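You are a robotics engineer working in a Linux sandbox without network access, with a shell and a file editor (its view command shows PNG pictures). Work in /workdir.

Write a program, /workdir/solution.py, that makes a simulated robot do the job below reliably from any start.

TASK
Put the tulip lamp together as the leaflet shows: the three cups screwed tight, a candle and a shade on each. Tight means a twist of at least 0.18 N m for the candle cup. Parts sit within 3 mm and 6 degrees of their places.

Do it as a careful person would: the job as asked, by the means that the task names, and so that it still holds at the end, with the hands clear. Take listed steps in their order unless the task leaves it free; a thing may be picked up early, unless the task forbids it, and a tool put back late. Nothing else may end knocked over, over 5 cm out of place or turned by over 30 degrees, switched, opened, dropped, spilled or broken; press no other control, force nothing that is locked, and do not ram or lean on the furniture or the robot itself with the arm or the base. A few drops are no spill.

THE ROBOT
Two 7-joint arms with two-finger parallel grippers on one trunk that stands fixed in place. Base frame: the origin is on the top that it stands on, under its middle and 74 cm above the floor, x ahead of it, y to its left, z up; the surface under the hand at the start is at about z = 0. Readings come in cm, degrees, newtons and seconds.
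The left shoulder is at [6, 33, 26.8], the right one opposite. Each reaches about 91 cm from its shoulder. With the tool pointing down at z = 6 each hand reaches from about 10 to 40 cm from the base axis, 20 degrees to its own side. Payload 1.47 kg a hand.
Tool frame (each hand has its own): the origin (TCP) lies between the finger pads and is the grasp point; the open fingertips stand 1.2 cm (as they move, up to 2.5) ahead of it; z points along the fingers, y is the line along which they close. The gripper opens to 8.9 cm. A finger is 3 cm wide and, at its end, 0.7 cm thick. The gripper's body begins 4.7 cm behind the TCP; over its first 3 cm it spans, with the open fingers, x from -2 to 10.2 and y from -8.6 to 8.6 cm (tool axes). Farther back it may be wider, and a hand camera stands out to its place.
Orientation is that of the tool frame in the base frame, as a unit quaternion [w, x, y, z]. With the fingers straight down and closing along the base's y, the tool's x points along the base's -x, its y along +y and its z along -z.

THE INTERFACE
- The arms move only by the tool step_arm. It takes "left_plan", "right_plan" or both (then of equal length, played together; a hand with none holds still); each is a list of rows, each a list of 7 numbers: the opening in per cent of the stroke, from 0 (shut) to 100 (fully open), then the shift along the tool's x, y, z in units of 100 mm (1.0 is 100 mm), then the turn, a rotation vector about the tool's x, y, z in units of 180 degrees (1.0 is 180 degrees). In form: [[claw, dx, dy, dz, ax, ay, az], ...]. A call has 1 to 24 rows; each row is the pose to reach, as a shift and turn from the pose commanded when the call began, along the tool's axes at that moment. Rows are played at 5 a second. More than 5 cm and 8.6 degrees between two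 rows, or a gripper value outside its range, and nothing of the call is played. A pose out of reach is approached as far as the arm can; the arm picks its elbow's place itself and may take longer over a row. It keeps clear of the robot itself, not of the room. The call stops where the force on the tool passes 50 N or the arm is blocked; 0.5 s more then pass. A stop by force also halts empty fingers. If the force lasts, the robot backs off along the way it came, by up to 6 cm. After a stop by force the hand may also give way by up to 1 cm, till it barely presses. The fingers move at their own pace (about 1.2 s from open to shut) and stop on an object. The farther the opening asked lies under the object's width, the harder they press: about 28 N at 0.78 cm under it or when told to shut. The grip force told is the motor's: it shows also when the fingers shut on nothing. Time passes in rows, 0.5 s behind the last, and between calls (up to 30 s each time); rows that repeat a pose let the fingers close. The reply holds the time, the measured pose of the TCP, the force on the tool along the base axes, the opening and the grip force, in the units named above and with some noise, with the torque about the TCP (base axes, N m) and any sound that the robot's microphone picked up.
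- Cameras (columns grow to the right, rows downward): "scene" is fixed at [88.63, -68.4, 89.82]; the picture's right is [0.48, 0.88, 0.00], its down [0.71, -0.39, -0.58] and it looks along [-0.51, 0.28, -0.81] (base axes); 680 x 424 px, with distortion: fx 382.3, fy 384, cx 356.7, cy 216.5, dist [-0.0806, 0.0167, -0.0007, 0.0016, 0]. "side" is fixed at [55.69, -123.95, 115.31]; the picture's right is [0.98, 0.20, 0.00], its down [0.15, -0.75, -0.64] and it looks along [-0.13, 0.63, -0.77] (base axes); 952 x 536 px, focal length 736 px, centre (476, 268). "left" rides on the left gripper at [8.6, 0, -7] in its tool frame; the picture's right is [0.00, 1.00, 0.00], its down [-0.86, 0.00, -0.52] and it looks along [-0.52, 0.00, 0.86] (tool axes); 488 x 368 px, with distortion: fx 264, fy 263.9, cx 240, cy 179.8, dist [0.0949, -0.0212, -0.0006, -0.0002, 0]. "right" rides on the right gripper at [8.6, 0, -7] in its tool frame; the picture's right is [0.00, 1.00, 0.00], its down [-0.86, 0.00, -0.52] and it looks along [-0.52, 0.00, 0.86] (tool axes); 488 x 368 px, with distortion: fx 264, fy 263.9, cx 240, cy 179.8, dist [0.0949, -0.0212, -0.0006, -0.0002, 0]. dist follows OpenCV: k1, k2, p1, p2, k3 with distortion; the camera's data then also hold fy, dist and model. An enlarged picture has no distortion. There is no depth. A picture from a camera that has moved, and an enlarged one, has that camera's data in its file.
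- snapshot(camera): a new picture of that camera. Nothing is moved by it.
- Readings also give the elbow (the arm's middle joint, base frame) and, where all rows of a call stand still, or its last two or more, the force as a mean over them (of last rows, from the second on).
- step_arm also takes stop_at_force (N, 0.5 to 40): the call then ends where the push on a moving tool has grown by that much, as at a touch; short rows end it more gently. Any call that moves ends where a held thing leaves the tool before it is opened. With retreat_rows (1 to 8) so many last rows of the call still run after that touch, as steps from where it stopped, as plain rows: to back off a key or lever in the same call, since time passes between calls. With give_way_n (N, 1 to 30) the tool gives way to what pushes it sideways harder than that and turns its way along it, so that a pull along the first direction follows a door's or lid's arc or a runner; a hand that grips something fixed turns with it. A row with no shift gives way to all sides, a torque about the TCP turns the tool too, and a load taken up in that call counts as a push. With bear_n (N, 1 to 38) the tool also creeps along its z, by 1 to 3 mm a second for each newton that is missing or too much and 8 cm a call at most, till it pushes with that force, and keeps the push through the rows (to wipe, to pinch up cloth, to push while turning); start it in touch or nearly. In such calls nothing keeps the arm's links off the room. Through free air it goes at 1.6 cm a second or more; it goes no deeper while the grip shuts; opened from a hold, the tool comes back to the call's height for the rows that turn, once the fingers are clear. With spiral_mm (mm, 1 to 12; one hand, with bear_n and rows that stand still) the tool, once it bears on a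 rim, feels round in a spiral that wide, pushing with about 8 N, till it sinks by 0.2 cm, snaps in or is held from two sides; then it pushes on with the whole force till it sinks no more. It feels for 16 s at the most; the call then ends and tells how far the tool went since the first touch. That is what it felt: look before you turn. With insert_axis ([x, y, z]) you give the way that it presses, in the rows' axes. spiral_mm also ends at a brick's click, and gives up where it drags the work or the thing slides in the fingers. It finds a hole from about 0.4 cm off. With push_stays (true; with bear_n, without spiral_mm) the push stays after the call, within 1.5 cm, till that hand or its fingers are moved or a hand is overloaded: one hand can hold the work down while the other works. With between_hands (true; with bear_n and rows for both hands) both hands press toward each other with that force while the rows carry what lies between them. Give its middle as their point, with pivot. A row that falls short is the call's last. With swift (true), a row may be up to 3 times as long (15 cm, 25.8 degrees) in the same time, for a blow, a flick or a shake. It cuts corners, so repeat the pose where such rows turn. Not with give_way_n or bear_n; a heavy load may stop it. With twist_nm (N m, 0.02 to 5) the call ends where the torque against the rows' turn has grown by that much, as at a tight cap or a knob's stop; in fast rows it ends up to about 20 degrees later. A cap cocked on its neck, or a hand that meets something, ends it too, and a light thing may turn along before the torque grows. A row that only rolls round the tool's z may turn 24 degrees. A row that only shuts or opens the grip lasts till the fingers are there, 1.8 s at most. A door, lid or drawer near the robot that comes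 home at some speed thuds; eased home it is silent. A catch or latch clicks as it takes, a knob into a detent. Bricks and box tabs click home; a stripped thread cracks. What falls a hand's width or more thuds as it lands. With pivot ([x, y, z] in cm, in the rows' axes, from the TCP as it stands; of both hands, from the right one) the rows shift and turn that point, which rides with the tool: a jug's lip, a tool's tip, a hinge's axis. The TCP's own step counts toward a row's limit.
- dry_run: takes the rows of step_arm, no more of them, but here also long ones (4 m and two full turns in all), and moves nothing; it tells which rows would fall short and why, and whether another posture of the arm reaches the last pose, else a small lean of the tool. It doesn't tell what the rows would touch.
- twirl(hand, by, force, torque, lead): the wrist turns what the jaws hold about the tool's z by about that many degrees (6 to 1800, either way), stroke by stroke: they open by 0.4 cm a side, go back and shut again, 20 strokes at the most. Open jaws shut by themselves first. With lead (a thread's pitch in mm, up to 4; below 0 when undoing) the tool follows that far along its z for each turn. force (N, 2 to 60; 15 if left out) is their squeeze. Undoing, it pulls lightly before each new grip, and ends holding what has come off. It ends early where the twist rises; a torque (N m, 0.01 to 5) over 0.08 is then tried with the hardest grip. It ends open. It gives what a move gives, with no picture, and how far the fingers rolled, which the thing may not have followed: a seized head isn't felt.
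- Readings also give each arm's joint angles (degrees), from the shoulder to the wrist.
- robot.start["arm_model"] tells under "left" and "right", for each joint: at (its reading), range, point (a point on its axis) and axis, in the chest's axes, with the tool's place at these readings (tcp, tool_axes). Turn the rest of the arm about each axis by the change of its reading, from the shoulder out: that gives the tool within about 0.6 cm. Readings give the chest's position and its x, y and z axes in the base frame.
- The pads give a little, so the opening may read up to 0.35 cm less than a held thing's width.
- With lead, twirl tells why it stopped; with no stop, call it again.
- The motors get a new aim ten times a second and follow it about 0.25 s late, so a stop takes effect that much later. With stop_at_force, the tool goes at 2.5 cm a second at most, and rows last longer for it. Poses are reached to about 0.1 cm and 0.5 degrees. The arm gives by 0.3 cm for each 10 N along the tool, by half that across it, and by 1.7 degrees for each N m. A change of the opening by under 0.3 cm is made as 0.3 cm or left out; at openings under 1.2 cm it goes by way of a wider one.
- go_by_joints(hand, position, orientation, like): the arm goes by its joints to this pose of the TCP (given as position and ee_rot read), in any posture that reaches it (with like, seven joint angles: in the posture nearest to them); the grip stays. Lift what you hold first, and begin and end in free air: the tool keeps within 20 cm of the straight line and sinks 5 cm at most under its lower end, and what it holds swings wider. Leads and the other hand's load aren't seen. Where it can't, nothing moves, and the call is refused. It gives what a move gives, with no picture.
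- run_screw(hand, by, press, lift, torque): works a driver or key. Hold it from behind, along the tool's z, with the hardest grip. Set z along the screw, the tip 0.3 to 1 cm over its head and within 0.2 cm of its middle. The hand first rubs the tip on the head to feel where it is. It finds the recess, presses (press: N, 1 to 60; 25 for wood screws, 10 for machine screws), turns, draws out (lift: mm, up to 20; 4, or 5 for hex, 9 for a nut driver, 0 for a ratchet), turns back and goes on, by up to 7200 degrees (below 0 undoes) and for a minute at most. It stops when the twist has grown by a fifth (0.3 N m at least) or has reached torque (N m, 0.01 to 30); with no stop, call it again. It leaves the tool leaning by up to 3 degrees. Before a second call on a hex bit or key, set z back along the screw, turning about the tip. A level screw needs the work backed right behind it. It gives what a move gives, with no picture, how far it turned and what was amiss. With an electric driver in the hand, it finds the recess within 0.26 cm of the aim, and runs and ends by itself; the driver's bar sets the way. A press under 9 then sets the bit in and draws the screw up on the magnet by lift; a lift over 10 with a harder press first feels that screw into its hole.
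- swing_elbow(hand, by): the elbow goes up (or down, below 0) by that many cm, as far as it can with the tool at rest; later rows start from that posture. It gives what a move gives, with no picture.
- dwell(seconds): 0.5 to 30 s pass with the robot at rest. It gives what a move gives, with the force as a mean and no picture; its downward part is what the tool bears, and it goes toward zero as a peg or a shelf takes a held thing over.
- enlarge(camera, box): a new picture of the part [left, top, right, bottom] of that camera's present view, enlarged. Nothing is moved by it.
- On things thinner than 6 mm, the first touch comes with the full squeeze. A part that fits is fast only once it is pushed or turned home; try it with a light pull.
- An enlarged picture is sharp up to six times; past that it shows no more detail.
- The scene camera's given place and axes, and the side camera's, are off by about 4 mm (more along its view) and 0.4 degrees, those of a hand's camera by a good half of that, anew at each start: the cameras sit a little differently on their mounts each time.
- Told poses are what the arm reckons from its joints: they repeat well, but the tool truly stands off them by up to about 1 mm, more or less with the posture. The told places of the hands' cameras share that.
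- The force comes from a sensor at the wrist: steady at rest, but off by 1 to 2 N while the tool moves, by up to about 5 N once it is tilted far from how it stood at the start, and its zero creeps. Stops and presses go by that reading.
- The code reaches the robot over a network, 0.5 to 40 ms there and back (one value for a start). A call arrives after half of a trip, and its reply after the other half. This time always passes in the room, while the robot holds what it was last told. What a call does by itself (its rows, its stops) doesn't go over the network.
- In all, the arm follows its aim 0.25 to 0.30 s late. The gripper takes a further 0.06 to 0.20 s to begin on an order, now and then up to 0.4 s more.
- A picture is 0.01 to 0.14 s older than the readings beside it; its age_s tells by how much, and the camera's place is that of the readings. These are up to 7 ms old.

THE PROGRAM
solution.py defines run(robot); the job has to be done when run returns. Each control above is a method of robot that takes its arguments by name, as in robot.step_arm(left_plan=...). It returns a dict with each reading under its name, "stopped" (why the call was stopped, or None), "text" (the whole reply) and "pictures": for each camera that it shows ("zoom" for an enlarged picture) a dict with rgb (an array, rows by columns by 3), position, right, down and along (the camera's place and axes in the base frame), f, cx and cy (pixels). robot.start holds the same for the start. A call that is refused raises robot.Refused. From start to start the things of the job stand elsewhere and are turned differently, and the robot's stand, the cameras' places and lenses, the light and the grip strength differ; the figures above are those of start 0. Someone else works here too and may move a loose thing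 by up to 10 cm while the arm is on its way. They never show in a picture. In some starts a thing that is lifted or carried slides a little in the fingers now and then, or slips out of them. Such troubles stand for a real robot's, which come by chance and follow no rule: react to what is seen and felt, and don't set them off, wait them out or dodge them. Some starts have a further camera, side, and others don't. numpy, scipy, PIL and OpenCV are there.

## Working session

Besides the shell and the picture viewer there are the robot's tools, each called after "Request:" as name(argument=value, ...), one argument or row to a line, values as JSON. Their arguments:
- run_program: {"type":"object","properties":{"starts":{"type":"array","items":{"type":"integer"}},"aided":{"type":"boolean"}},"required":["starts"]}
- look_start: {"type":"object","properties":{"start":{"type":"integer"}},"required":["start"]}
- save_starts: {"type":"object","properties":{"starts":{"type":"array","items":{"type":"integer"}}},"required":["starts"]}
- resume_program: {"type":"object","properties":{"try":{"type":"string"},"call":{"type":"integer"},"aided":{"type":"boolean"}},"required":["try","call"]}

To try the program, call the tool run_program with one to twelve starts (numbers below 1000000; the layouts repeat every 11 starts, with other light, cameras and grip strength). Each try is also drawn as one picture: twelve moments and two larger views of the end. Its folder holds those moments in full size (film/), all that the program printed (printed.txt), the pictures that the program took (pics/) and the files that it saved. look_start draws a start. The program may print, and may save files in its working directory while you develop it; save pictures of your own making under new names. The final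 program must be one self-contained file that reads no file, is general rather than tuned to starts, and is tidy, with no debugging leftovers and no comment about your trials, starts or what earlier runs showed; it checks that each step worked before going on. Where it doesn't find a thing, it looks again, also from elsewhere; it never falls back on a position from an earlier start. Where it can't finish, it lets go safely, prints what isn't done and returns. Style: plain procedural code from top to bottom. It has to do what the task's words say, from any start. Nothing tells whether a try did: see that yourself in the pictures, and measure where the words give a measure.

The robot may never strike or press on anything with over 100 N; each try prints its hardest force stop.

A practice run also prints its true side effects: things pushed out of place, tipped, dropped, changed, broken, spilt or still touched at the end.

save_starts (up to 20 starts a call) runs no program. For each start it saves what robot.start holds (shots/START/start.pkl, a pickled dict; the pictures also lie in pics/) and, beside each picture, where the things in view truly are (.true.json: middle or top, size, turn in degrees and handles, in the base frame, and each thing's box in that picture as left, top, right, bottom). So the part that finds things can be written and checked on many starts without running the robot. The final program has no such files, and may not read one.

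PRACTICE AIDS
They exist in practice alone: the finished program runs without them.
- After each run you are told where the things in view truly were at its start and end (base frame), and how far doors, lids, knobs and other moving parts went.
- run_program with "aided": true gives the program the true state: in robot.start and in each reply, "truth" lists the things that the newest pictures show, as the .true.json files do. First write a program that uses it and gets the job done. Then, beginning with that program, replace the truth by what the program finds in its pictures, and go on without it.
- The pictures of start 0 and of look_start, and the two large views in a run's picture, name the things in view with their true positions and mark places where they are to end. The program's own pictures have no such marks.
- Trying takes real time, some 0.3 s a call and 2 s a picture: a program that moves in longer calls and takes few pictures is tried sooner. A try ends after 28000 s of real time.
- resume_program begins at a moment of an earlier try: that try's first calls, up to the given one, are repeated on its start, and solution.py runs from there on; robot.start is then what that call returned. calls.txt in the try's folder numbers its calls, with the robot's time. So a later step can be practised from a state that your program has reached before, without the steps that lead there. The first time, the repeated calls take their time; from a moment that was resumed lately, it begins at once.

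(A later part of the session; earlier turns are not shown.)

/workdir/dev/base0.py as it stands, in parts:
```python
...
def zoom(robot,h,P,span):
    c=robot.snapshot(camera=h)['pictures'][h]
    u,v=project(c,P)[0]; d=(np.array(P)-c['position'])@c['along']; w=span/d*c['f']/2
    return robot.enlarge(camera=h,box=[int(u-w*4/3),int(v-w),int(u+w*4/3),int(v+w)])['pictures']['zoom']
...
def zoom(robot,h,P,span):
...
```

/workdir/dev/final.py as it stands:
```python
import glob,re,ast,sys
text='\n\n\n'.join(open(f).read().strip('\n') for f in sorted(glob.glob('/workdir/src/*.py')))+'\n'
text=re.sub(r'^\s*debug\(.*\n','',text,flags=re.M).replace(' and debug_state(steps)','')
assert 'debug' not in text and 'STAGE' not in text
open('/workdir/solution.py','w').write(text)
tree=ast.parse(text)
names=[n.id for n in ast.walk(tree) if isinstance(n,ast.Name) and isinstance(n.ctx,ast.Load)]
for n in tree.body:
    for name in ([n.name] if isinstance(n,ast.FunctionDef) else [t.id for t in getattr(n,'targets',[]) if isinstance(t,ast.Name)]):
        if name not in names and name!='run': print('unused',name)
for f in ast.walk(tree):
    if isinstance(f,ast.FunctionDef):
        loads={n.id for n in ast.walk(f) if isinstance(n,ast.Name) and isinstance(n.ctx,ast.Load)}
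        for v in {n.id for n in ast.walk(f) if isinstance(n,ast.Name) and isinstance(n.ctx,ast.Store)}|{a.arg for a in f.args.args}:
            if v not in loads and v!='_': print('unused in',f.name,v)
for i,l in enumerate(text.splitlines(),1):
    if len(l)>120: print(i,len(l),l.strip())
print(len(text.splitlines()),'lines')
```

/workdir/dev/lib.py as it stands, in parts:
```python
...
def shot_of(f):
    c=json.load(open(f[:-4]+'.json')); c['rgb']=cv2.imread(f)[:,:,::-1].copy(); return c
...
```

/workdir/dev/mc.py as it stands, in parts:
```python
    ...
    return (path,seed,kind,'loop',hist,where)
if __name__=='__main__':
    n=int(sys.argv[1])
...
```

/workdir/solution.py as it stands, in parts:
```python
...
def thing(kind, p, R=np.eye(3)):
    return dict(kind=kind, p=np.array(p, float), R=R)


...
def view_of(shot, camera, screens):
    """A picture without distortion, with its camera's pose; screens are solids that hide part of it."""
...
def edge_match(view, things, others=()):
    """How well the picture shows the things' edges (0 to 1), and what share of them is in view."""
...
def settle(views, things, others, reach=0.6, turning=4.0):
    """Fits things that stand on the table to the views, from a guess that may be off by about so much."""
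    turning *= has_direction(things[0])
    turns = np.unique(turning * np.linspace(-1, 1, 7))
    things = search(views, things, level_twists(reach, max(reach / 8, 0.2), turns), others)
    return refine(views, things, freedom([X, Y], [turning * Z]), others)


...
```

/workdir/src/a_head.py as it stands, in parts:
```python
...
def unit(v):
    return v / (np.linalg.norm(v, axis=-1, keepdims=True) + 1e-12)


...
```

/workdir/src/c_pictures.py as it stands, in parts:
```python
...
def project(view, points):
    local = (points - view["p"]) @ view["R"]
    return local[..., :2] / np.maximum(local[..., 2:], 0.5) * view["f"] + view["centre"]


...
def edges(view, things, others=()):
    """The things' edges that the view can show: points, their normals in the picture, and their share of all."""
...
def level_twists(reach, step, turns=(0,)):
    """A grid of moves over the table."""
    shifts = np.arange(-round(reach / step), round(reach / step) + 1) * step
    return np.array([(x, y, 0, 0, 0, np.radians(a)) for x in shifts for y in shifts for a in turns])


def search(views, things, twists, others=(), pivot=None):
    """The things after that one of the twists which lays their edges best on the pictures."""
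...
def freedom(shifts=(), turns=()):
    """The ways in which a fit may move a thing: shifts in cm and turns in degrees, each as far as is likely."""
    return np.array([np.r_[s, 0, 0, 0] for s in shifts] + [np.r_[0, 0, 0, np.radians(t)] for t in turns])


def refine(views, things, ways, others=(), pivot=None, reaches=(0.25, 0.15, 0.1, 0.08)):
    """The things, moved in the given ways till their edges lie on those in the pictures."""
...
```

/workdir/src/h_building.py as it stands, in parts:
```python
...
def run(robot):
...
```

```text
truly, at the start (base frame, cm): red stem middle [64.5, -35.3, 2.6], turned 129.0 degrees; brass collar middle [16.0, -11.0, 0.6], turned -9.0 degrees; brass branch middle [44.7, -18.9, 1.7], turned 110.0 degrees; drip dish middle [21.4, -0.8, 0.6], turned 50.0 degrees; white candle middle [21.1, -37.5, 3.5], turned -38.0 degrees; tulip shade middle [52.0, -66.2, 4.3], turned 168.0 degrees; drip dish middle [24.9, -19.0, 0.6], turned 95.0 degrees; white candle middle [57.5, -59.1, 3.5], turned -159.0 degrees; tulip shade middle [36.2, -48.3, 4.3], turned -106.0 degrees; drip dish middle [10.5, -21.2, 0.6], turned -14.0 degrees; white candle middle [52.4, -56.3, 3.5], turned 87.0 degrees; tulip shade middle [51.6, -35.4, 4.3], turned -43.0 degrees; candle cup middle [55.8, -29.9, 1.8], turned -150.0 degrees; candle cup middle [13.0, 2.8, 1.8], turned 25.0 degrees; candle cup middle [32.8, -1.8, 1.8], turned 175.0 degrees; lamp leaflet middle [51.9, 0.0, 13.3], turned -45.0 degrees
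truly, at the end (base frame, cm): red stem middle [35.4, -27.9, 4.6], turned 89.0 degrees; brass collar middle [35.5, -28.0, 7.8], turned -118.0 degrees; brass branch middle [35.5, -27.9, 10.1], turned 137.0 degrees; drip dish middle [35.5, -27.9, 12.4], turned -28.0 degrees; white candle middle [29.3, -22.1, 15.1], turned 116.0 degrees; tulip shade middle [41.7, -33.7, 16.4], turned 162.0 degrees; drip dish middle [41.7, -33.8, 10.0], turned 75.0 degrees; white candle middle [41.6, -33.7, 15.1], turned 153.0 degrees; tulip shade middle [29.3, -22.0, 16.4], turned 58.0 degrees; drip dish middle [29.2, -22.1, 10.0], turned 55.0 degrees; white candle middle [35.5, -27.9, 17.5], turned 70.0 degrees; tulip shade middle [35.4, -27.8, 18.8], turned -40.0 degrees; candle cup middle [35.4, -27.9, 14.0], turned 91.0 degrees; candle cup middle [29.3, -22.1, 11.6], turned -12.0 degrees; candle cup middle [41.7, -33.7, 11.6], turned 11.0 degrees; lamp foot middle [35.4, -27.9, 6.7], turned -45.0 degrees
   54.7 s  fetching the stem at [ 64.5 -35.1]
  111.0 s  the stem is on post 0
  111.0 s  fetching the collar at [ 15.9 -10.9]
  141.9 s  the collar is on post 0
  141.9 s  fetching the branch at [ 44.6 -18.8]
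  171.2 s  the branch is on post 0
  171.2 s  fetching the dish at [21.3 -0.7]
  200.3 s  the dish is on post 0
  200.3 s  moving the dish at [ 25.  -19.5]
  229.6 s  fetching the dish at [ 22.4 -10.3]
  256.9 s  the dish is on post -1
  256.9 s  moving the dish at [ 10.4 -21.3]
  283.6 s  fetching the dish at [20.  -8.7]
  309.3 s  the dish is on post 1
  309.3 s  fetching the cup at [ 55.7 -29.8]
  429.6 s  the cup is tight
  431.9 s  the cup is on post 0
  431.9 s  fetching the cup at [32.8 -1.7]
  546.7 s  the cup is tight
  549.1 s  the cup is on post -1
  549.1 s  fetching the cup at [12.9  2.9]
  654.1 s  the cup is tight
  656.5 s  the cup is on post 1
  656.5 s  fetching the candle at [ 52.3 -56.1]
  686.8 s  the candle is on post 0
  686.8 s  fetching the candle at [ 57.5 -59. ]
  713.0 s  the candle is on post -1
  713.0 s  moving the candle at [ 21.5 -37.5]
  741.1 s  fetching the candle at [ 22.4 -10.3]
  768.5 s  the candle is on post 1
  768.5 s  fetching the shade at [ 52.  -66.1]
  802.9 s  the shade is on post -1
  802.9 s  fetching the shade at [ 36.1 -48. ]
  838.2 s  the shade is on post 1
  838.2 s  fetching the shade at [ 51.5 -35.1]
  875.4 s  the shade is on post 0
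The lamp is together.

start 139: the program ran to its end; ended at 958 s after 568 calls; force stops 0; side effects: none; picture: runs/028_start139/film.png
truly, at the start (base frame, cm): red stem middle [62.8, -43.8, 2.6], turned 125.0 degrees; brass collar middle [19.7, 5.8, 0.6], turned 130.0 degrees; brass branch middle [43.5, -19.7, 1.7], turned -32.0 degrees; drip dish middle [25.8, -20.9, 0.6], turned 77.0 degrees; white candle middle [16.3, -23.8, 1.0], turned -57.0 degrees; tulip shade middle [30.9, -41.0, 4.3], turned -117.0 degrees; drip dish middle [13.5, -0.8, 0.6], turned 137.0 degrees; white candle middle [49.2, -54.3, 3.5], turned -3.0 degrees; tulip shade middle [58.3, -32.4, 4.3], turned -61.0 degrees; drip dish middle [18.3, -34.2, 0.6], turned 128.0 degrees; white candle middle [51.0, -39.0, 3.5], turned -110.0 degrees; tulip shade middle [53.9, -63.8, 4.3], turned -107.0 degrees; candle cup middle [33.7, -3.1, 1.8], turned 96.0 degrees; candle cup middle [11.6, 15.3, 1.8], turned -114.0 degrees; candle cup middle [27.2, 4.5, 1.8], turned 74.0 degrees; lamp leaflet middle [53.4, -0.6, 13.3], turned -43.0 degrees
truly, at the end (base frame, cm): red stem middle [35.6, -28.0, 4.6], turned 99.0 degrees; brass collar middle [35.6, -28.1, 7.8], turned 64.0 degrees; brass branch middle [35.6, -28.1, 10.1], turned -41.0 degrees; drip dish middle [42.0, -33.6, 10.0], turned -134.0 degrees; white candle middle [29.2, -22.5, 15.1], turned 107.0 degrees; tulip shade middle [35.6, -28.0, 18.8], turned -141.0 degrees; drip dish middle [35.5, -28.1, 12.4], turned 67.0 degrees; white candle middle [35.6, -28.0, 17.5], turned -18.0 degrees; tulip shade middle [29.2, -22.6, 16.4], turned 78.0 degrees; drip dish middle [29.2, -22.5, 10.0], turned -60.0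 degrees; white candle middle [42.1, -33.5, 15.1], turned -143.0 degrees; tulip shade middle [42.1, -33.6, 16.4], turned -114.0 degrees; candle cup middle [42.0, -33.6, 11.6], turned -62.0 degrees; candle cup middle [29.1, -22.5, 11.6], turned -46.0 degrees; candle cup middle [35.6, -28.0, 14.0], turned -75.0 degrees; lamp foot middle [35.6, -28.0, 6.7], turned -45.0 degrees
   52.4 s  fetching the stem at [ 62.8 -43.7]
  118.0 s  the stem is on post 0
  118.0 s  fetching the collar at [19.7  5.9]
  153.1 s  the collar is on post 0
  153.1 s  fetching the branch at [ 43.6 -19.6]
  185.7 s  the branch is on post 0
  185.7 s  moving the dish at [13.1 -1.1]
  212.7 s  fetching the dish at [22.  -5.3]
  236.0 s  the dish is on post 0
  236.0 s  moving the dish at [ 25.9 -20.8]
  264.2 s  fetching the dish at [ 22.5 -10.4]
  290.1 s  the dish is on post -1
  290.1 s  moving the dish at [ 18.3 -34.1]
  320.2 s  fetching the dish at [ 37.2 -51. ]
  346.4 s  the dish is on post 1
  346.4 s  fetching the cup at [27.3  4.5]
  459.4 s  the cup is tight
  461.7 s  the cup is on post 0
  461.7 s  fetching the cup at [33.8 -3.1]
  577.7 s  the cup is tight
  580.1 s  the cup is on post -1
  580.1 s  fetching the cup at [11.6 15.4]
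  683.1 s  the cup is tight
  685.4 s  the cup is on post 1
  685.4 s  fetching the candle at [ 49.3 -54.3]
  713.4 s  the candle is on post 0
  713.4 s  fetching the candle at [ 51.  -38.8]
  742.8 s  the candle is on post -1
  742.8 s  moving the candle at [ 15.6 -24.3]
  769.5 s  moving the candle at [ 22.1 -10.3]
  776.4 s  moving the candle at [ 23.1 -10.5]
  808.7 s  fetching the candle at [27.2 -3.8]
  838.5 s  the candle is on post 1
  838.5 s  fetching the shade at [ 53.9 -63.7]
  871.7 s  the shade is on post -1
  871.7 s  fetching the shade at [ 58.3 -32.3]
  923.8 s  the shade is on post 1
  923.8 s  fetching the shade at [ 31.  -40.9]
  956.3 s  the shade is on post 0
The lamp is together.

start 140: the program ran to its end; ended at 947 s after 566 calls; force stops 0; side effects: none; picture: runs/028_start140/film.png
truly, at the start (base frame, cm): red stem middle [62.1, -33.0, 2.6], turned 84.0 degrees; brass collar middle [42.6, -12.0, 0.6], turned -7.0 degrees; brass branch middle [32.3, -42.0, 1.7], turned 144.0 degrees; drip dish middle [21.6, -18.5, 0.6], turned 101.0 degrees; white candle middle [38.1, -16.8, 3.5], turned 142.0 degrees; tulip shade middle [76.0, -34.3, 4.3], turned -59.0 degrees; drip dish middle [17.1, 12.5, 0.6], turned -70.0 degrees; white candle middle [27.7, -14.1, 3.5], turned -11.0 degrees; tulip shade middle [47.4, -18.9, 4.3], turned -52.0 degrees; drip dish middle [1.9, -18.3, 0.6], turned -72.0 degrees; white candle middle [56.3, -58.5, 3.5], turned 139.0 degrees; tulip shade middle [50.6, -28.9, 4.3], turned -16.0 degrees; candle cup middle [11.3, 1.4, 1.8], turned -12.0 degrees; candle cup middle [13.0, -25.2, 1.8], turned -14.0 degrees; candle cup middle [15.7, -6.5, 1.8], turned -26.0 degrees; lamp leaflet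 middle [55.4, 0.0, 13.3], turned -49.0 degrees
truly, at the end (base frame, cm): red stem middle [32.0, -24.3, 4.6], turned 36.0 degrees; brass collar middle [31.9, -24.4, 7.8], turned -146.0 degrees; brass branch middle [31.9, -24.3, 10.1], turned 132.0 degrees; drip dish middle [26.3, -17.9, 10.0], turned 85.0 degrees; white candle middle [37.5, -30.7, 15.1], turned 81.0 degrees; tulip shade middle [37.6, -30.7, 16.4], turned -107.0 degrees; drip dish middle [31.9, -24.4, 12.4], turned 167.0 degrees; white candle middle [26.3, -18.0, 15.1], turned 20.0 degrees; tulip shade middle [31.9, -24.3, 18.8], turned -120.0 degrees; drip dish middle [37.6, -30.7, 10.0], turned 90.0 degrees; white candle middle [31.9, -24.3, 17.5], turned 119.0 degrees; tulip shade middle [26.4, -18.0, 16.4], turned 126.0 degrees; candle cup middle [37.6, -30.7, 11.6], turned -153.0 degrees; candle cup middle [26.3, -18.0, 11.6], turned 26.0 degrees; candle cup middle [31.9, -24.3, 14.0], turned 137.0 degrees; lamp foot middle [31.9, -24.3, 6.7], turned -50.0 degrees
   56.5 s  fetching the stem at [ 62.  -32.9]
  121.2 s  the stem is on post 0
  121.2 s  fetching the collar at [ 42.6 -12. ]
  156.8 s  the collar is on post 0
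  156.8 s  fetching the branch at [ 32.3 -42. ]
  186.7 s  the branch is on post 0
  186.7 s  fetching the dish at [17.  12.3]
  213.0 s  the dish is on post 0
  213.0 s  moving the dish at [  2.1 -18.4]
  248.7 s  fetching the dish at [22.3  3.5]
  275.3 s  the dish is on post -1
  275.3 s  moving the dish at [ 21.7 -18.5]
  306.5 s  fetching the dish at [27.1 -3.9]
  332.5 s  the dish is on post 1
  332.5 s  fetching the cup at [15.5 -6.5]
  449.7 s  the cup is tight
  452.1 s  the cup is on post 0
  452.1 s  moving the cup at [11.5  1.6]
  462.5 s  there is no cup at [11.2  1.3]
  462.5 s  could not take the cup: it is not between the fingers
  471.5 s  fetching the cup at [15.2  9.4]
  591.0 s  the cup is tight
  593.4 s  the cup is on post -1
  593.4 s  moving the cup at [ 13.2 -24.5]
  621.1 s  fetching the cup at [17.4 -7.4]
  722.0 s  the cup is tight
  724.4 s  the cup is on post 1
  724.4 s  fetching the candle at [ 56.3 -58.5]
  753.1 s  the candle is on post 0
  753.1 s  fetching the candle at [ 38.1 -16.9]
  782.9 s  the candle is on post -1
  782.9 s  moving the candle at [ 28.5 -13.6]
  812.8 s  fetching the candle at [32.8 -3.2]
  838.5 s  the candle is on post 1
  838.5 s  fetching the shade at [ 76.  -34.2]
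  873.7 s  the shade is on post -1
  873.7 s  fetching the shade at [ 50.4 -28.8]
  910.5 s  the shade is on post 1
  910.5 s  fetching the shade at [ 47.4 -18.8]
  944.7 s  the shade is on post 0
The lamp is together.

start 141: the program ran to its end; ended at 1168 s after 723 calls; force stops 0; side effects: none; picture: runs/028_start141/film.png
truly, at the start (base frame, cm): red stem middle [79.0, -43.4, 2.6], turned -69.0 degrees; brass collar middle [18.8, 19.1, 0.6], turned 167.0 degrees; brass branch middle [44.3, -21.1, 1.7], turned -46.0 degrees; drip dish middle [28.2, -7.6, 0.6], turned 96.0 degrees; white candle middle [46.9, -35.7, 3.5], turned -104.0 degrees; tulip shade middle [34.6, -44.0, 4.3], turned 94.0 degrees; drip dish middle [19.7, -27.9, 0.6], turned -88.0 degrees; white candle middle [29.6, -36.8, 3.5], turned 101.0 degrees; tulip shade middle [59.9, -64.4, 4.3], turned -156.0 degrees; drip dish middle [17.1, 2.5, 0.6], turned 18.0 degrees; white candle middle [57.1, -27.0, 3.5], turned 101.0 degrees; tulip shade middle [68.0, -38.9, 4.3], turned -145.0 degrees; candle cup middle [20.2, -39.6, 1.8], turned 42.0 degrees; candle cup middle [11.5, -7.9, 1.8], turned -44.0 degrees; candle cup middle [27.2, -18.2, 1.8], turned -157.0 degrees; lamp leaflet middle [58.8, -3.3, 13.3], turned -56.0 degrees
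truly, at the end (base frame, cm): red stem middle [35.5, -27.9, 4.6], turned -103.0 degrees; brass collar middle [35.5, -28.0, 7.8], turned 50.0 degrees; brass branch middle [35.5, -28.0, 10.1], turned -42.0 degrees; drip dish middle [35.5, -28.0, 12.4], turned 5.0 degrees; white candle middle [29.2, -22.3, 15.1], turned -14.0 degrees; tulip shade middle [35.5, -27.9, 18.8], turned 58.0 degrees; drip dish middle [29.2, -22.3, 10.0], turned -42.0 degrees; white candle middle [41.9, -33.7, 15.1], turned 68.0 degrees; tulip shade middle [29.2, -22.4, 16.4], turned 22.0 degrees; drip dish middle [41.9, -33.7, 10.0], turned -80.0 degrees; white candle middle [35.5, -27.9, 17.5], turned 68.0 degrees; tulip shade middle [41.9, -33.6, 16.4], turned 179.0 degrees; candle cup middle [41.9, -33.6, 11.6], turned 41.0 degrees; candle cup middle [29.2, -22.3, 11.6], turned -45.0 degrees; candle cup middle [35.5, -28.0, 14.0], turned 56.0 degrees; lamp foot middle [35.5, -28.0, 6.7], turned -45.0 degrees
   79.0 s  moving the stem at [ 78.9 -43.3]
  139.6 s  fetching the stem at [ 63.2 -51.6]
  173.3 s  the stem is on post 0
  173.3 s  fetching the collar at [18.8 19.2]
  209.8 s  the collar is on post 0
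  209.8 s  fetching the branch at [ 44.3 -21. ]
  240.7 s  the branch is on post 0
  240.7 s  fetching the dish at [28.4 -7.6]
  269.1 s  the dish is on post 0
  269.1 s  fetching the dish at [17.   2.7]
  301.1 s  the dish is on post -1
  301.1 s  moving the dish at [ 19.7 -27.9]
  329.3 s  fetching the dish at [24.8 -7.1]
  356.0 s  the dish is on post 1
  356.0 s  fetching the cup at [11.4 -7.9]
  372.2 s  a move was not finished: stopped (right hand): the held thing left the tool; the commanded pose is now the measured one
  372.2 s  the cup has slipped out
  378.9 s  moving the cup at [ 12.3 -14.8]
  384.8 s  moving the cup at [ 27.3 -17.7]
  398.9 s  the cup has slipped out
  406.3 s  moving the cup at [ 27.3 -17.1]
  432.1 s  fetching the cup at [ 22.5 -10.3]
  548.0 s  the cup is tight
  550.4 s  the cup is on post 0
  550.4 s  moving the cup at [ 20.4 -40.2]
  580.8 s  fetching the cup at [ 22.5 -10.3]
  699.2 s  the cup is tight
  701.8 s  the cup is on post -1
  701.8 s  moving the cup at [ 10.5 -15. ]
  738.0 s  moving the cup at [19.9 -8.7]
  752.9 s  the cup has slipped out
  762.2 s  moving the cup at [ 34.6 -10.6]
  793.2 s  moving the cup at [32.7 -3.7]
  826.3 s  fetching the cup at [24.8 -7.1]
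  931.2 s  the cup is tight
  933.7 s  the cup is on post 1
  933.7 s  fetching the candle at [ 57.2 -26.9]
  961.5 s  the candle is on post 0
  961.5 s  fetching the candle at [ 29.5 -33.2]
  968.0 s  there is no candle at [ 29.5 -33.2]
  968.0 s  fetching the candle at [ 29.7 -36.8]
  997.7 s  the candle is on post -1
  997.7 s  moving the candle at [ 47.4 -35.6]
 1027.5 s  fetching the candle at [ 57.8 -38.4]
 1055.9 s  the candle is on post 1
 1055.9 s  fetching the shade at [ 73.3 -41.1]
 1095.5 s  the shade is on post -1
 1095.5 s  fetching the shade at [ 59.9 -64.4]
 1132.0 s  the shade is on post 1
 1132.0 s  fetching the shade at [ 34.6 -43.9]
 1165.6 s  the shade is on post 0
The lamp is together.

start 142: the program ran to its end; ended at 850 s after 507 calls; force stops 0; side effects: none; picture: runs/028_start142/film.png
truly, at the start (base frame, cm): red stem middle [27.2, -8.4, 2.6], turned -122.0 degrees; brass collar middle [41.8, 54.0, 0.6], turned 164.0 degrees; brass branch middle [38.3, 15.5, 1.7], turned -132.0 degrees; drip dish middle [34.9, 49.9, 0.6], turned 75.0 degrees; white candle middle [17.2, 26.6, 3.5], turned -40.0 degrees; tulip shade middle [22.2, 40.1, 4.3], turned -98.0 degrees; drip dish middle [57.4, 56.1, 0.6], turned 108.0 degrees; white candle middle [25.3, 8.7, 3.5], turned -64.0 degrees; tulip shade middle [23.0, 1.6, 4.3], turned -30.0 degrees; drip dish middle [73.4, 49.0, 0.6], turned 24.0 degrees; white candle middle [10.8, 23.5, 3.5], turned 83.0 degrees; tulip shade middle [3.9, 9.8, 4.3], turned 141.0 degrees; candle cup middle [45.4, 44.0, 1.8], turned -94.0 degrees; candle cup middle [62.0, 44.0, 1.8], turned -55.0 degrees; candle cup middle [48.3, 36.1, 1.8], turned -45.0 degrees; lamp leaflet middle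 [62.1, 6.2, 13.3], turned -121.0 degrees
truly, at the end (base frame, cm): red stem middle [35.4, 28.1, 4.6], turned -17.0 degrees; brass collar middle [35.5, 28.1, 7.8], turned 177.0 degrees; brass branch middle [35.5, 28.1, 10.1], turned -137.0 degrees; drip dish middle [41.8, 33.9, 10.0], turned 87.0 degrees; white candle middle [41.7, 33.9, 15.1], turned 48.0 degrees; tulip shade middle [35.5, 28.1, 18.8], turned -78.0 degrees; drip dish middle [29.2, 22.3, 10.0], turned -54.0 degrees; white candle middle [35.5, 28.1, 17.5], turned 60.0 degrees; tulip shade middle [29.3, 22.3, 16.4], turned -104.0 degrees; drip dish middle [35.5, 28.1, 12.4], turned 54.0 degrees; white candle middle [29.2, 22.4, 15.1], turned -5.0 degrees; tulip shade middle [41.7, 33.9, 16.4], turned -126.0 degrees; candle cup middle [29.2, 22.4, 11.6], turned 40.0 degrees; candle cup middle [35.5, 28.1, 14.0], turned -62.0 degrees; candle cup middle [41.7, 33.9, 11.6], turned -21.0 degrees; lamp foot middle [35.5, 28.1, 6.7], turned -136.0 degrees
   55.4 s  fetching the stem at [27.2 -8.4]
  112.1 s  the stem is on post 0
  112.1 s  fetching the collar at [41.6 54. ]
  143.3 s  the collar is on post 0
  143.3 s  fetching the branch at [38.4 15.6]
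  170.6 s  the branch is on post 0
  170.6 s  fetching the dish at [73.2 49.1]
  200.9 s  the dish is on post 0
  200.9 s  fetching the dish at [57.3 56.1]
  228.0 s  the dish is on post -1
  228.0 s  fetching the dish at [34.9 50. ]
  254.4 s  the dish is on post 1
  254.4 s  fetching the cup at [61.9 44.1]
  353.0 s  the cup is tight
  355.4 s  the cup is on post 0
  355.4 s  fetching the cup at [45.3 44.1]
  474.7 s  the cup is tight
  477.0 s  the cup is on post -1
  477.0 s  fetching the cup at [48.3 36.2]
  579.6 s  the cup is tight
  581.9 s  the cup is on post 1
  581.9 s  fetching the candle at [25.3  8.7]
  612.5 s  the candle is on post 0
  612.5 s  moving the candle at [11.  22.7]
  643.0 s  fetching the candle at [35.7  6.2]
  668.6 s  the candle is on post -1
  668.6 s  moving the candle at [17.5 25.8]
  698.6 s  fetching the candle at [35.7  6.2]
  724.5 s  the candle is on post 1
  724.5 s  fetching the shade at [23.   1.6]
  758.4 s  the shade is on post -1
  758.4 s  fetching the shade at [4.  9.8]
  792.9 s  the shade is on post 1
  792.9 s  moving the shade at [22.5 40.3]
  818.9 s  fetching the shade at [33.7 49. ]
  848.0 s  the shade is on post 0
The lamp is together.

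start 143: the program ran to its end; ended at 981 s after 593 calls; force stops 0; side effects: none; picture: runs/028_start143/film.png
truly, at the start (base frame, cm): red stem middle [79.9, -43.1, 2.6], turned -58.0 degrees; brass collar middle [13.9, -28.2, 0.6], turned 6.0 degrees; brass branch middle [44.6, -21.7, 1.7], turned -52.0 degrees; drip dish middle [28.2, -48.0, 0.6], turned 164.0 degrees; white candle middle [29.4, -16.7, 3.5], turned 156.0 degrees; tulip shade middle [70.6, -41.3, 4.3], turned -55.0 degrees; drip dish middle [24.3, -12.4, 0.6], turned 72.0 degrees; white candle middle [51.0, -18.7, 3.5], turned 18.0 degrees; tulip shade middle [54.0, -34.0, 4.3], turned -51.0 degrees; drip dish middle [6.4, -13.6, 0.6], turned 19.0 degrees; white candle middle [59.2, -27.4, 3.5], turned 82.0 degrees; tulip shade middle [63.2, -54.0, 4.3], turned 163.0 degrees; candle cup middle [23.7, -34.3, 1.8], turned 100.0 degrees; candle cup middle [27.9, -1.9, 1.8], turned 90.0 degrees; candle cup middle [13.4, 4.0, 1.8], turned -90.0 degrees; lamp leaflet middle [62.4, -9.3, 13.3], turned -50.0 degrees
truly, at the end (base frame, cm): red stem middle [35.5, -28.1, 4.6], turned -48.0 degrees; brass collar middle [35.6, -28.1, 7.8], turned -69.0 degrees; brass branch middle [35.5, -28.1, 10.1], turned 135.0 degrees; drip dish middle [35.5, -28.0, 12.4], turned 154.0 degrees; white candle middle [29.5, -22.1, 15.1], turned -119.0 degrees; tulip shade middle [41.6, -34.1, 16.4], turned -119.0 degrees; drip dish middle [41.6, -34.2, 10.0], turned -81.0 degrees; white candle middle [41.5, -34.1, 15.1], turned -30.0 degrees; tulip shade middle [35.5, -28.1, 18.8], turned -95.0 degrees; drip dish middle [29.5, -22.1, 10.0], turned 112.0 degrees; white candle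 middle [35.5, -28.1, 17.5], turned 34.0 degrees; tulip shade middle [29.5, -22.1, 16.4], turned -41.0 degrees; candle cup middle [29.5, -22.1, 11.6], turned -117.0 degrees; candle cup middle [35.5, -28.1, 14.0], turned -34.0 degrees; candle cup middle [41.5, -34.1, 11.6], turned 135.0 degrees; lamp foot middle [35.5, -28.1, 6.7], turned -45.0 degrees
   56.1 s  moving the stem at [ 79.7 -43.1]
   83.8 s  could not take the stem: no room for the hand
   83.8 s  moving the stem at [ 79.7 -43. ]
  113.6 s  fetching the stem at [ 65.8 -39.2]
  145.4 s  the stem is on post 0
  145.4 s  moving the collar at [ 13.9 -28.2]
  178.9 s  fetching the collar at [25.5 10.9]
  208.1 s  the collar is on post 0
  208.1 s  moving the branch at [ 44.3 -21.3]
  235.3 s  fetching the branch at [32.  12.1]
  266.8 s  the branch is on post 0
  266.8 s  fetching the dish at [ 28.2 -48. ]
  294.9 s  the dish is on post 0
  294.9 s  fetching the dish at [ 24.3 -12.4]
  325.3 s  the dish is on post -1
  325.3 s  moving the dish at [  6.  -14.3]
  354.1 s  fetching the dish at [17.4 -7.4]
  378.9 s  the dish is on post 1
  378.9 s  fetching the cup at [27.9 -2. ]
  495.7 s  the cup is tight
  498.1 s  the cup is on post 0
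  498.1 s  fetching the cup at [13.3  3.9]
  620.2 s  the cup is tight
  622.5 s  the cup is on post -1
  622.5 s  moving the cup at [ 24.1 -34.6]
  649.5 s  fetching the cup at [20.  -8.7]
  748.6 s  the cup is tight
  750.9 s  the cup is on post 1
  750.9 s  fetching the candle at [ 59.2 -27.4]
  798.1 s  the candle is on post 0
  798.1 s  fetching the candle at [ 50.9 -18.7]
  823.9 s  the candle is on post -1
  823.9 s  moving the candle at [ 29.6 -16.4]
  851.0 s  fetching the candle at [30.2 -6.2]
  879.4 s  the candle is on post 1
  879.4 s  fetching the shade at [ 75.5 -37.5]
  914.7 s  the shade is on post -1
  914.7 s  fetching the shade at [ 63.1 -54. ]
  947.5 s  the shade is on post 1
  947.5 s  fetching the shade at [ 54. -34.]
  978.2 s  the shade is on post 0
The lamp is together.
```

```bash
cd /workdir && cp solution.py keep/v6_run028.py && rm -rf keep/src_v6 && cp -r src keep/src_v6 && cat > dev/t_when.py <<'E'
from lib import *
import glob, json, sys
def times(run):
    T={}
    for l in open(f'/workdir/runs/{run}/calls.txt'):
        w=l.split()
        if w[0].isdigit(): T[int(w[0])]=(float(w[1]),w[3])
    return T
def when(run,kind,a,b,tmax):
    T=times(run); out=[]
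    for f in sorted(glob.glob(f'/workdir/runs/{run}/pics/*zoom.png')):
        n=int(os.path.basename(f)[:3])
        if T[n][0]>tmax: break
        v=view_of(shot_of(f),'x',[]); r=[]
        for spot in (a,b):
            t=thing(kind,[*spot,0])
            if edge_match(v,[t])[1]<0.6: r.append(None); continue
            r.append(round(edge_match(v,settle([v],[t],[],0.6))[0],2))
        if max(x or 0 for x in r)>0.6: out.append(f'{n}@{T[n][0]:.0f}s:{r}')
    print(run,' '.join(out))
if __name__=='__main__':
    when('028_start141','shade',(68,-38.9),(73.3,-41.1),1060)
    when('028_start143','shade',(70.6,-41.3),(75.5,-37.5),200)
E
cd dev && python t_when.py | cut -c1-1500; sed -n 60,125p ../runs/028_start143/calls.txt | grep -v enlarge | tr '\n' ';'
```

```text
028_start141 21@18s:[0.91, 0.18] 32@22s:[0.93, 0.4] 60@43s:[0.93, 0.28] 65@51s:[0.93, 0.22] 87@60s:[0.98, 0.15] 93@72s:[0.94, 0.24] 120@130s:[None, 0.92] 488@768s:[0.49, 0.7]
028_start143 20@16s:[0.91, 0.07] 31@20s:[0.92, 0.23] 64@38s:[0.96, 0.19] 69@45s:[0.94, 0.15] 97@96s:[0.14, 0.73] 103@105s:[0.2, 0.93]
61 37.2 s go_by_joints;62 38.2 s dwell;67 44.2 s go_by_joints;68 45.3 s dwell;71 47.9 s go_by_joints;72 48.9 s dwell;75 51.4 s go_by_joints;76 52.5 s dwell;79 55.0 s go_by_joints;80 56.1 s dwell;83 77.7 s step_arm;84 80.3 s go_by_joints;85 82.8 s go_by_joints;86 83.8 s dwell;89 86.5 s step_arm;90 88.9 s go_by_joints;91 89.9 s dwell;94 91.9 s step_arm;95 94.9 s step_arm;97 96.4 s step_arm;98 97.9 s step_arm;99 99.8 s go_by_joints;100 101.0 s go_by_joints;101 102.5 s go_by_joints;102 103.8 s go_by_joints;103 104.8 s dwell;106 108.0 s step_arm;107 110.9 s step_arm;108 112.0 s step_arm;109 113.6 s step_arm;110 114.6 s step_arm;111 115.7 s go_by_joints;112 116.7 s dwell;115 119.1 s step_arm;116 122.3 s step_arm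;118 123.7 s step_arm;119 125.2 s step_arm;120 126.6 s go_by_joints;121 128.0 s go_by_joints;122 129.0 s dwell;125 130.7 s step_arm;
```

```bash
cd /workdir && sed -n 88,122p runs/028_start141/calls.txt | tr '\n' ';'; echo; ls runs/028_start141/pics | grep png | awk -F_ '$1>=94 && $1<=122' | tr '\n' ' '; echo; ls runs/028_start143/pics | grep png | awk -F_ '$1>=80 && $1<=104' | tr '\n' ' '; ls runs/028_start141/film
```

```text
88 66.8 s go_by_joints;89 67.9 s dwell;90 67.9 s enlarge;91 68.0 s enlarge;92 70.6 s go_by_joints;93 71.6 s dwell;94 71.6 s enlarge;95 71.7 s enlarge;96 74.3 s go_by_joints;97 75.3 s dwell;98 75.4 s enlarge;99 75.4 s enlarge;100 78.0 s go_by_joints;101 79.0 s dwell;102 79.1 s enlarge;103 79.1 s enlarge;104 108.8 s step_arm;105 110.9 s go_by_joints;106 113.1 s go_by_joints;107 114.1 s dwell;108 114.2 s enlarge;109 114.5 s enlarge;110 117.0 s step_arm;111 117.8 s step_arm;112 121.0 s step_arm;113 121.0 s enlarge;114 121.9 s step_arm;115 123.2 s step_arm;116 125.0 s step_arm;117 127.0 s go_by_joints;118 128.2 s go_by_joints;119 129.4 s go_by_joints;120 130.4 s dwell;121 130.5 s enlarge;122 130.9 s enlarge;
094_zoom.png 095_zoom.png 096_zoom.png 100_zoom.png 101_zoom.png 104_zoom.png 105_zoom.png 109_zoom.png 110_zoom.png 113_zoom.png 114_zoom.png 120_zoom.png 121_zoom.png 
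080_zoom.png 081_zoom.png 085_zoom.png 086_zoom.png 089_zoom.png 090_zoom.png 097_zoom.png 098_zoom.png 103_zoom.png 104_zoom.png 00_0s.png
01_24s.png
02_67s.png
03_121s.png
04_173s.png
05_221s.png
06_306s.png
07_382s.png
08_581s.png
09_790s.png
10_1089s.png
11_1168s.png
```

```bash
cd /workdir/dev && cat > t_when.py <<'E'
from lib import *
import glob, json, sys
from PIL import Image
def zooms(run):
    calls=[l.split() for l in open(f'/workdir/runs/{run}/calls.txt') if l.split()[0].isdigit()]
    ts=[(int(w[0]),float(w[1])) for w in calls if w[3]=='enlarge']
    fs=sorted(glob.glob(f'/workdir/runs/{run}/pics/*zoom.png'),key=lambda f:int(os.path.basename(f).split('_')[0]))
    assert len(ts)==len(fs),(len(ts),len(fs))
    return list(zip(ts,fs))
def sheet(run,t0,t1,cols=4):
    tiles=[]
    for (n,t),f in zooms(run):
        if t0<=t<=t1:
            im=cv2.resize(cv2.imread(f),(400,302)); cv2.putText(im,f'{run[-3:]} call {n} {t:.0f}s',(4,16),0,0.55,(0,255,0),2); tiles.append(im)
    return tiles
def save(tiles,name,cols=4):
    tiles=tiles+[tiles[0]*0]*(-len(tiles)%cols)
    cv2.imwrite('/workdir/'+name,np.vstack([np.hstack(tiles[i:i+cols]) for i in range(0,len(tiles),cols)]))
if __name__=='__main__':
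    save(sheet('028_start141',110,125)+sheet('028_start143',80,100),'m1.png')
E
python t_when.py
```

```text
(no output)
```

View /workdir/m1.png

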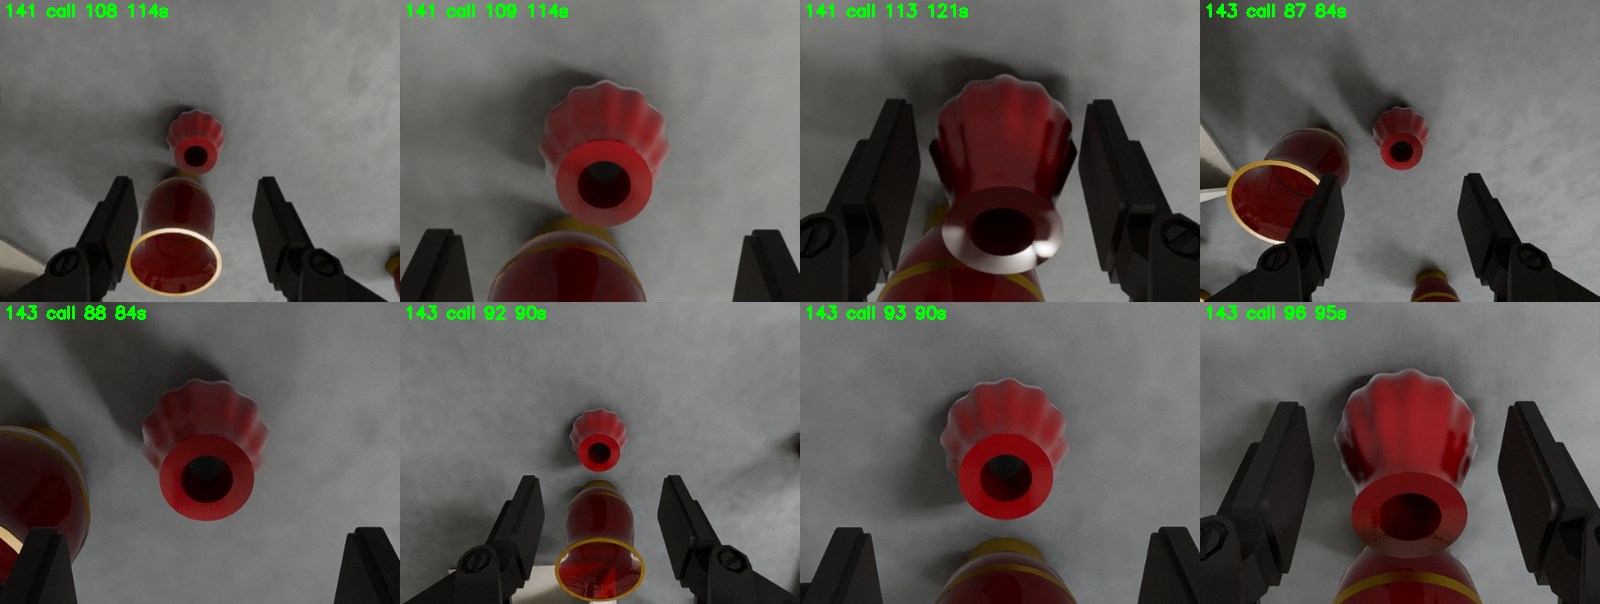

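```bash
cd /workdir/dev && cat > t_when2.py <<'E'
from t_when import *
tiles=[]
for (n,t),f in zooms('028_start141'):
    if t>970: break
    v=view_of(shot_of(f),'x',[]); r=[]
    for spot in ((29.6,-36.8),(29.5,-33.2)):
        c=thing('candle',[*spot,0])
        if edge_match(v,[c])[1]<0.4: r.append(None); continue
        c=settle([v],[c],[],0.6)[0]
        r.append((round(edge_match(v,[c])[0],2),round(edge_match(v,[c])[1],2)))
    if r[1] and r[1][0]>0.55:
        print(n,t,r,round(unit(v['p']-c['p'])[2],2),v['p'].round(0))
        im=cv2.imread(f)
        for u,w in project(v,edges(v,[c])[0]): cv2.circle(im,(int(u),int(w)),1,(0,255,0),-1)
        im=cv2.resize(im,(400,302)); cv2.putText(im,f'141 {t:.0f}s',(4,16),0,0.55,(0,255,0),2); tiles.append(im)
save(sheet('028_start135',292,316)[:12]+tiles[-4:],'m1.png')
E
python t_when2.py; awk '$2>=290 && $2<=316' ../runs/028_start135/calls.txt | tr '\n' ';'
```

```text
35 23.6 [None, (0.68, 1.0)] 0.88 [29. -9. 43.]
37 23.7 [(0.62, 1.0), (0.6, 1.0)] 0.88 [29. -9. 43.]
262 320.8 [(0.79, 1.0), (0.63, 1.0)] 0.26 [31.  2. 10.]
318 384.9 [(0.74, 0.58), (0.65, 0.34)] 0.41 [16. -3. 15.]
343 406.4 [(0.78, 1.0), (0.56, 1.0)] 0.97 [ 32. -22.  47.]
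407 572.6 [(0.69, 1.0), (0.58, 1.0)] 0.33 [29. -1. 11.]
487 762.3 [(0.36, 1.0), (0.63, 1.0)] 0.91 [ 27. -12.  47.]
557 939.6 [(0.19, 0.84), (0.56, 0.59)] 0.5 [ 66. -28.  22.]
249 291.3 s step_arm;250 292.8 s go_by_joints;251 294.2 s go_by_joints;252 295.2 s dwell;253 295.2 s enlarge;254 295.6 s enlarge;255 297.1 s step_arm;256 301.0 s step_arm;257 301.9 s step_arm;258 303.0 s step_arm;259 304.0 s dwell;260 304.0 s enlarge;261 304.3 s enlarge;262 304.3 s enlarge;263 305.8 s step_arm;264 306.5 s step_arm;265 308.5 s step_arm;266 310.6 s step_arm;267 311.9 s step_arm;268 313.4 s step_arm;269 314.3 s step_arm;270 315.3 s dwell;271 315.3 s enlarge;272 315.5 s enlarge;
```

View /workdir/m1.png

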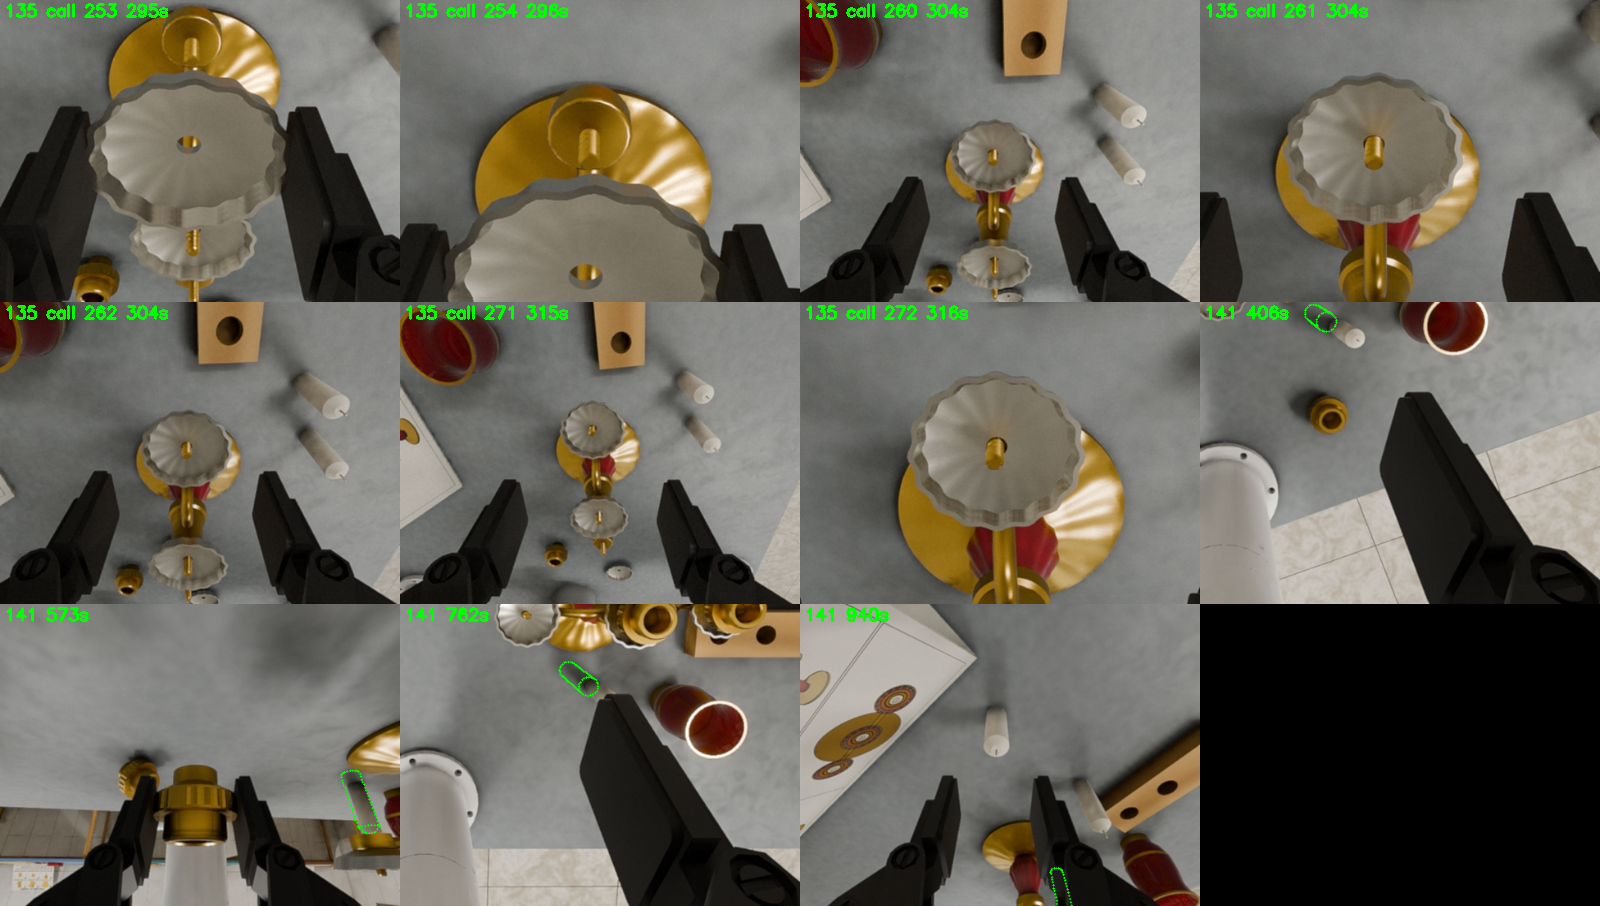

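```bash
cd /workdir && printf 'def run(robot):\n    robot.dwell(seconds=0.5)\n' > solution.py; awk '$2>=343 && $2<=346' runs/025_start113/calls.txt | tr '\n' ';'
```

```text
276 343.6 s step_arm;277 344.6 s dwell;278 344.6 s enlarge;279 344.9 s enlarge;280 345.0 s enlarge;281 345.9 s step_arm;
```

Request:
resume_program(
  try="028_start135",
  call=259,
)

```text
start 135: the program ran to its end; ended at 305 s after 1 calls; force stops 0; side effects: none; picture: runs/029_start135/film.png
truly, at the start (base frame, cm): red stem middle [73.0, -15.5, 2.6], turned 120.0 degrees; brass collar middle [19.5, -33.7, 0.6], turned 139.0 degrees; brass branch middle [37.9, 3.1, 1.7], turned -1.0 degrees; drip dish middle [33.8, -24.3, 0.6], turned 11.0 degrees; white candle middle [49.5, -21.0, 3.5], turned -125.0 degrees; tulip shade middle [56.2, 1.8, 4.3], turned -172.0 degrees; drip dish middle [10.0, -11.3, 0.6], turned 89.0 degrees; white candle middle [69.4, -1.6, 3.5], turned -56.0 degrees; tulip shade middle [69.4, 6.3, 4.3], turned -37.0 degrees; drip dish middle [18.5, -15.5, 0.6], turned -77.0 degrees; white candle middle [43.4, -22.8, 3.5], turned -90.0 degrees; tulip shade middle [84.2, -9.0, 4.3], turned -169.0 degrees; candle cup middle [26.2, -7.8, 1.8], turned 27.0 degrees; candle cup middle [19.0, 0.3, 1.8], turned 98.0 degrees; candle cup middle [20.2, 13.8, 1.8], turned 127.0 degrees; lamp foot middle [40.0, -9.7, 6.7], turned 0.0 degrees
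truly, at the end (base frame, cm): red stem middle [40.0, -9.8, 4.6], turned 106.0 degrees; brass collar middle [40.0, -9.7, 7.8], turned 110.0 degrees; brass branch middle [40.0, -9.7, 10.1], turned -2.0 degrees; drip dish middle [40.1, -9.7, 12.4], turned -38.0 degrees; white candle middle [49.5, -21.0, 3.5], turned -125.0 degrees; tulip shade middle [56.2, 1.8, 4.3], turned -172.0 degrees; drip dish middle [10.0, -11.3, 0.6], turned 89.0 degrees; white candle middle [69.4, -1.6, 3.5], turned -56.0 degrees; tulip shade middle [69.4, 6.3, 4.3], turned -37.0 degrees; drip dish middle [48.5, -9.9, 10.0], turned -164.0 degrees; white candle middle [43.4, -22.8, 3.5], turned -90.0 degrees; tulip shade middle [84.2, -9.0, 4.3], turned -169.0 degrees; candle cup middle [26.2, -7.8, 1.8], turned 27.0 degrees; candle cup middle [19.0, 0.3, 1.8], turned 98.0 degrees; candle cup middle [20.2, 13.8, 1.8], turned 127.0 degrees; lamp foot middle [40.0, -9.7, 6.7], turned 0.0 degrees
```

```bash
cd /workdir && python dev/final.py && cmp solution.py keep/v6_run028.py && echo restored
```

```text
1940 lines
restored
```

```bash
cd /workdir/dev && cat > t_seat.py <<'E'
from t_when import *
tiles=[]
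for run,calls,spot in (('028_start135',(261,262,272),(48.5,-9.9)),('025_start113',(279,280),(48.5,-9.9))):
  for (n,t),f in zooms(run):
    if n not in calls: continue
    v=view_of(shot_of(f),'x',[])
    for rise in (0,0.3,0.6,0.9,1.2):
        d=thing('dish',[*spot,9.4+rise])
        d=search([v],[d],level_twists(1.0,0.05))
        d=refine([v],d,freedom([X,Y]))[0]
        print(run,n,rise,d['p'].round(2),round(edge_match(v,[d])[0],2))
        if rise in (0,0.9) and n in (261,279):
            im=cv2.imread(f)
            for u,w in project(v,edges(v,[d])[0]): cv2.circle(im,(int(u),int(w)),0,(0,255,0),-1)
            tiles.append(im)
save(tiles,'m1.png',2)
E
python t_seat.py
```

```text
028_start135 261 0 [48.48 -9.77  9.4 ] 0.7
028_start135 261 0.3 [48.67 -9.78  9.7 ] 0.7
028_start135 261 0.6 [48.98 -9.74 10.  ] 0.56
028_start135 261 0.9 [49.19 -9.81 10.3 ] 0.52
028_start135 261 1.2 [ 49.18 -10.07  10.6 ] 0.48
028_start135 262 0 [48.49 -9.75  9.4 ] 0.74
028_start135 262 0.3 [48.67 -9.8   9.7 ] 0.74
028_start135 262 0.6 [48.8  -9.87 10.  ] 0.69
028_start135 262 0.9 [49.13 -9.62 10.3 ] 0.63
028_start135 262 1.2 [ 49.16 -10.05  10.6 ] 0.58
028_start135 272 0 [48.44 -9.81  9.4 ] 0.74
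028_start135 272 0.3 [48.57 -9.85  9.7 ] 0.73
028_start135 272 0.6 [48.79 -9.87 10.  ] 0.63
028_start135 272 0.9 [ 48.89 -10.    10.3 ] 0.58
028_start135 272 1.2 [ 49.01 -10.07  10.6 ] 0.53
025_start113 279 0 [48.67 -9.72  9.4 ] 0.69
025_start113 279 0.3 [48.86 -9.75  9.7 ] 0.7
025_start113 279 0.6 [48.98 -9.81 10.  ] 0.61
025_start113 279 0.9 [49.29 -9.61 10.3 ] 0.52
025_start113 279 1.2 [ 49.32 -10.03  10.6 ] 0.47
025_start113 280 0 [48.7  -9.69  9.4 ] 0.73
025_start113 280 0.3 [48.88 -9.74  9.7 ] 0.73
025_start113 280 0.6 [49.16 -9.77 10.  ] 0.68
025_start113 280 0.9 [49.12 -9.85 10.3 ] 0.62
025_start113 280 1.2 [49.24 -9.88 10.6 ] 0.57
```

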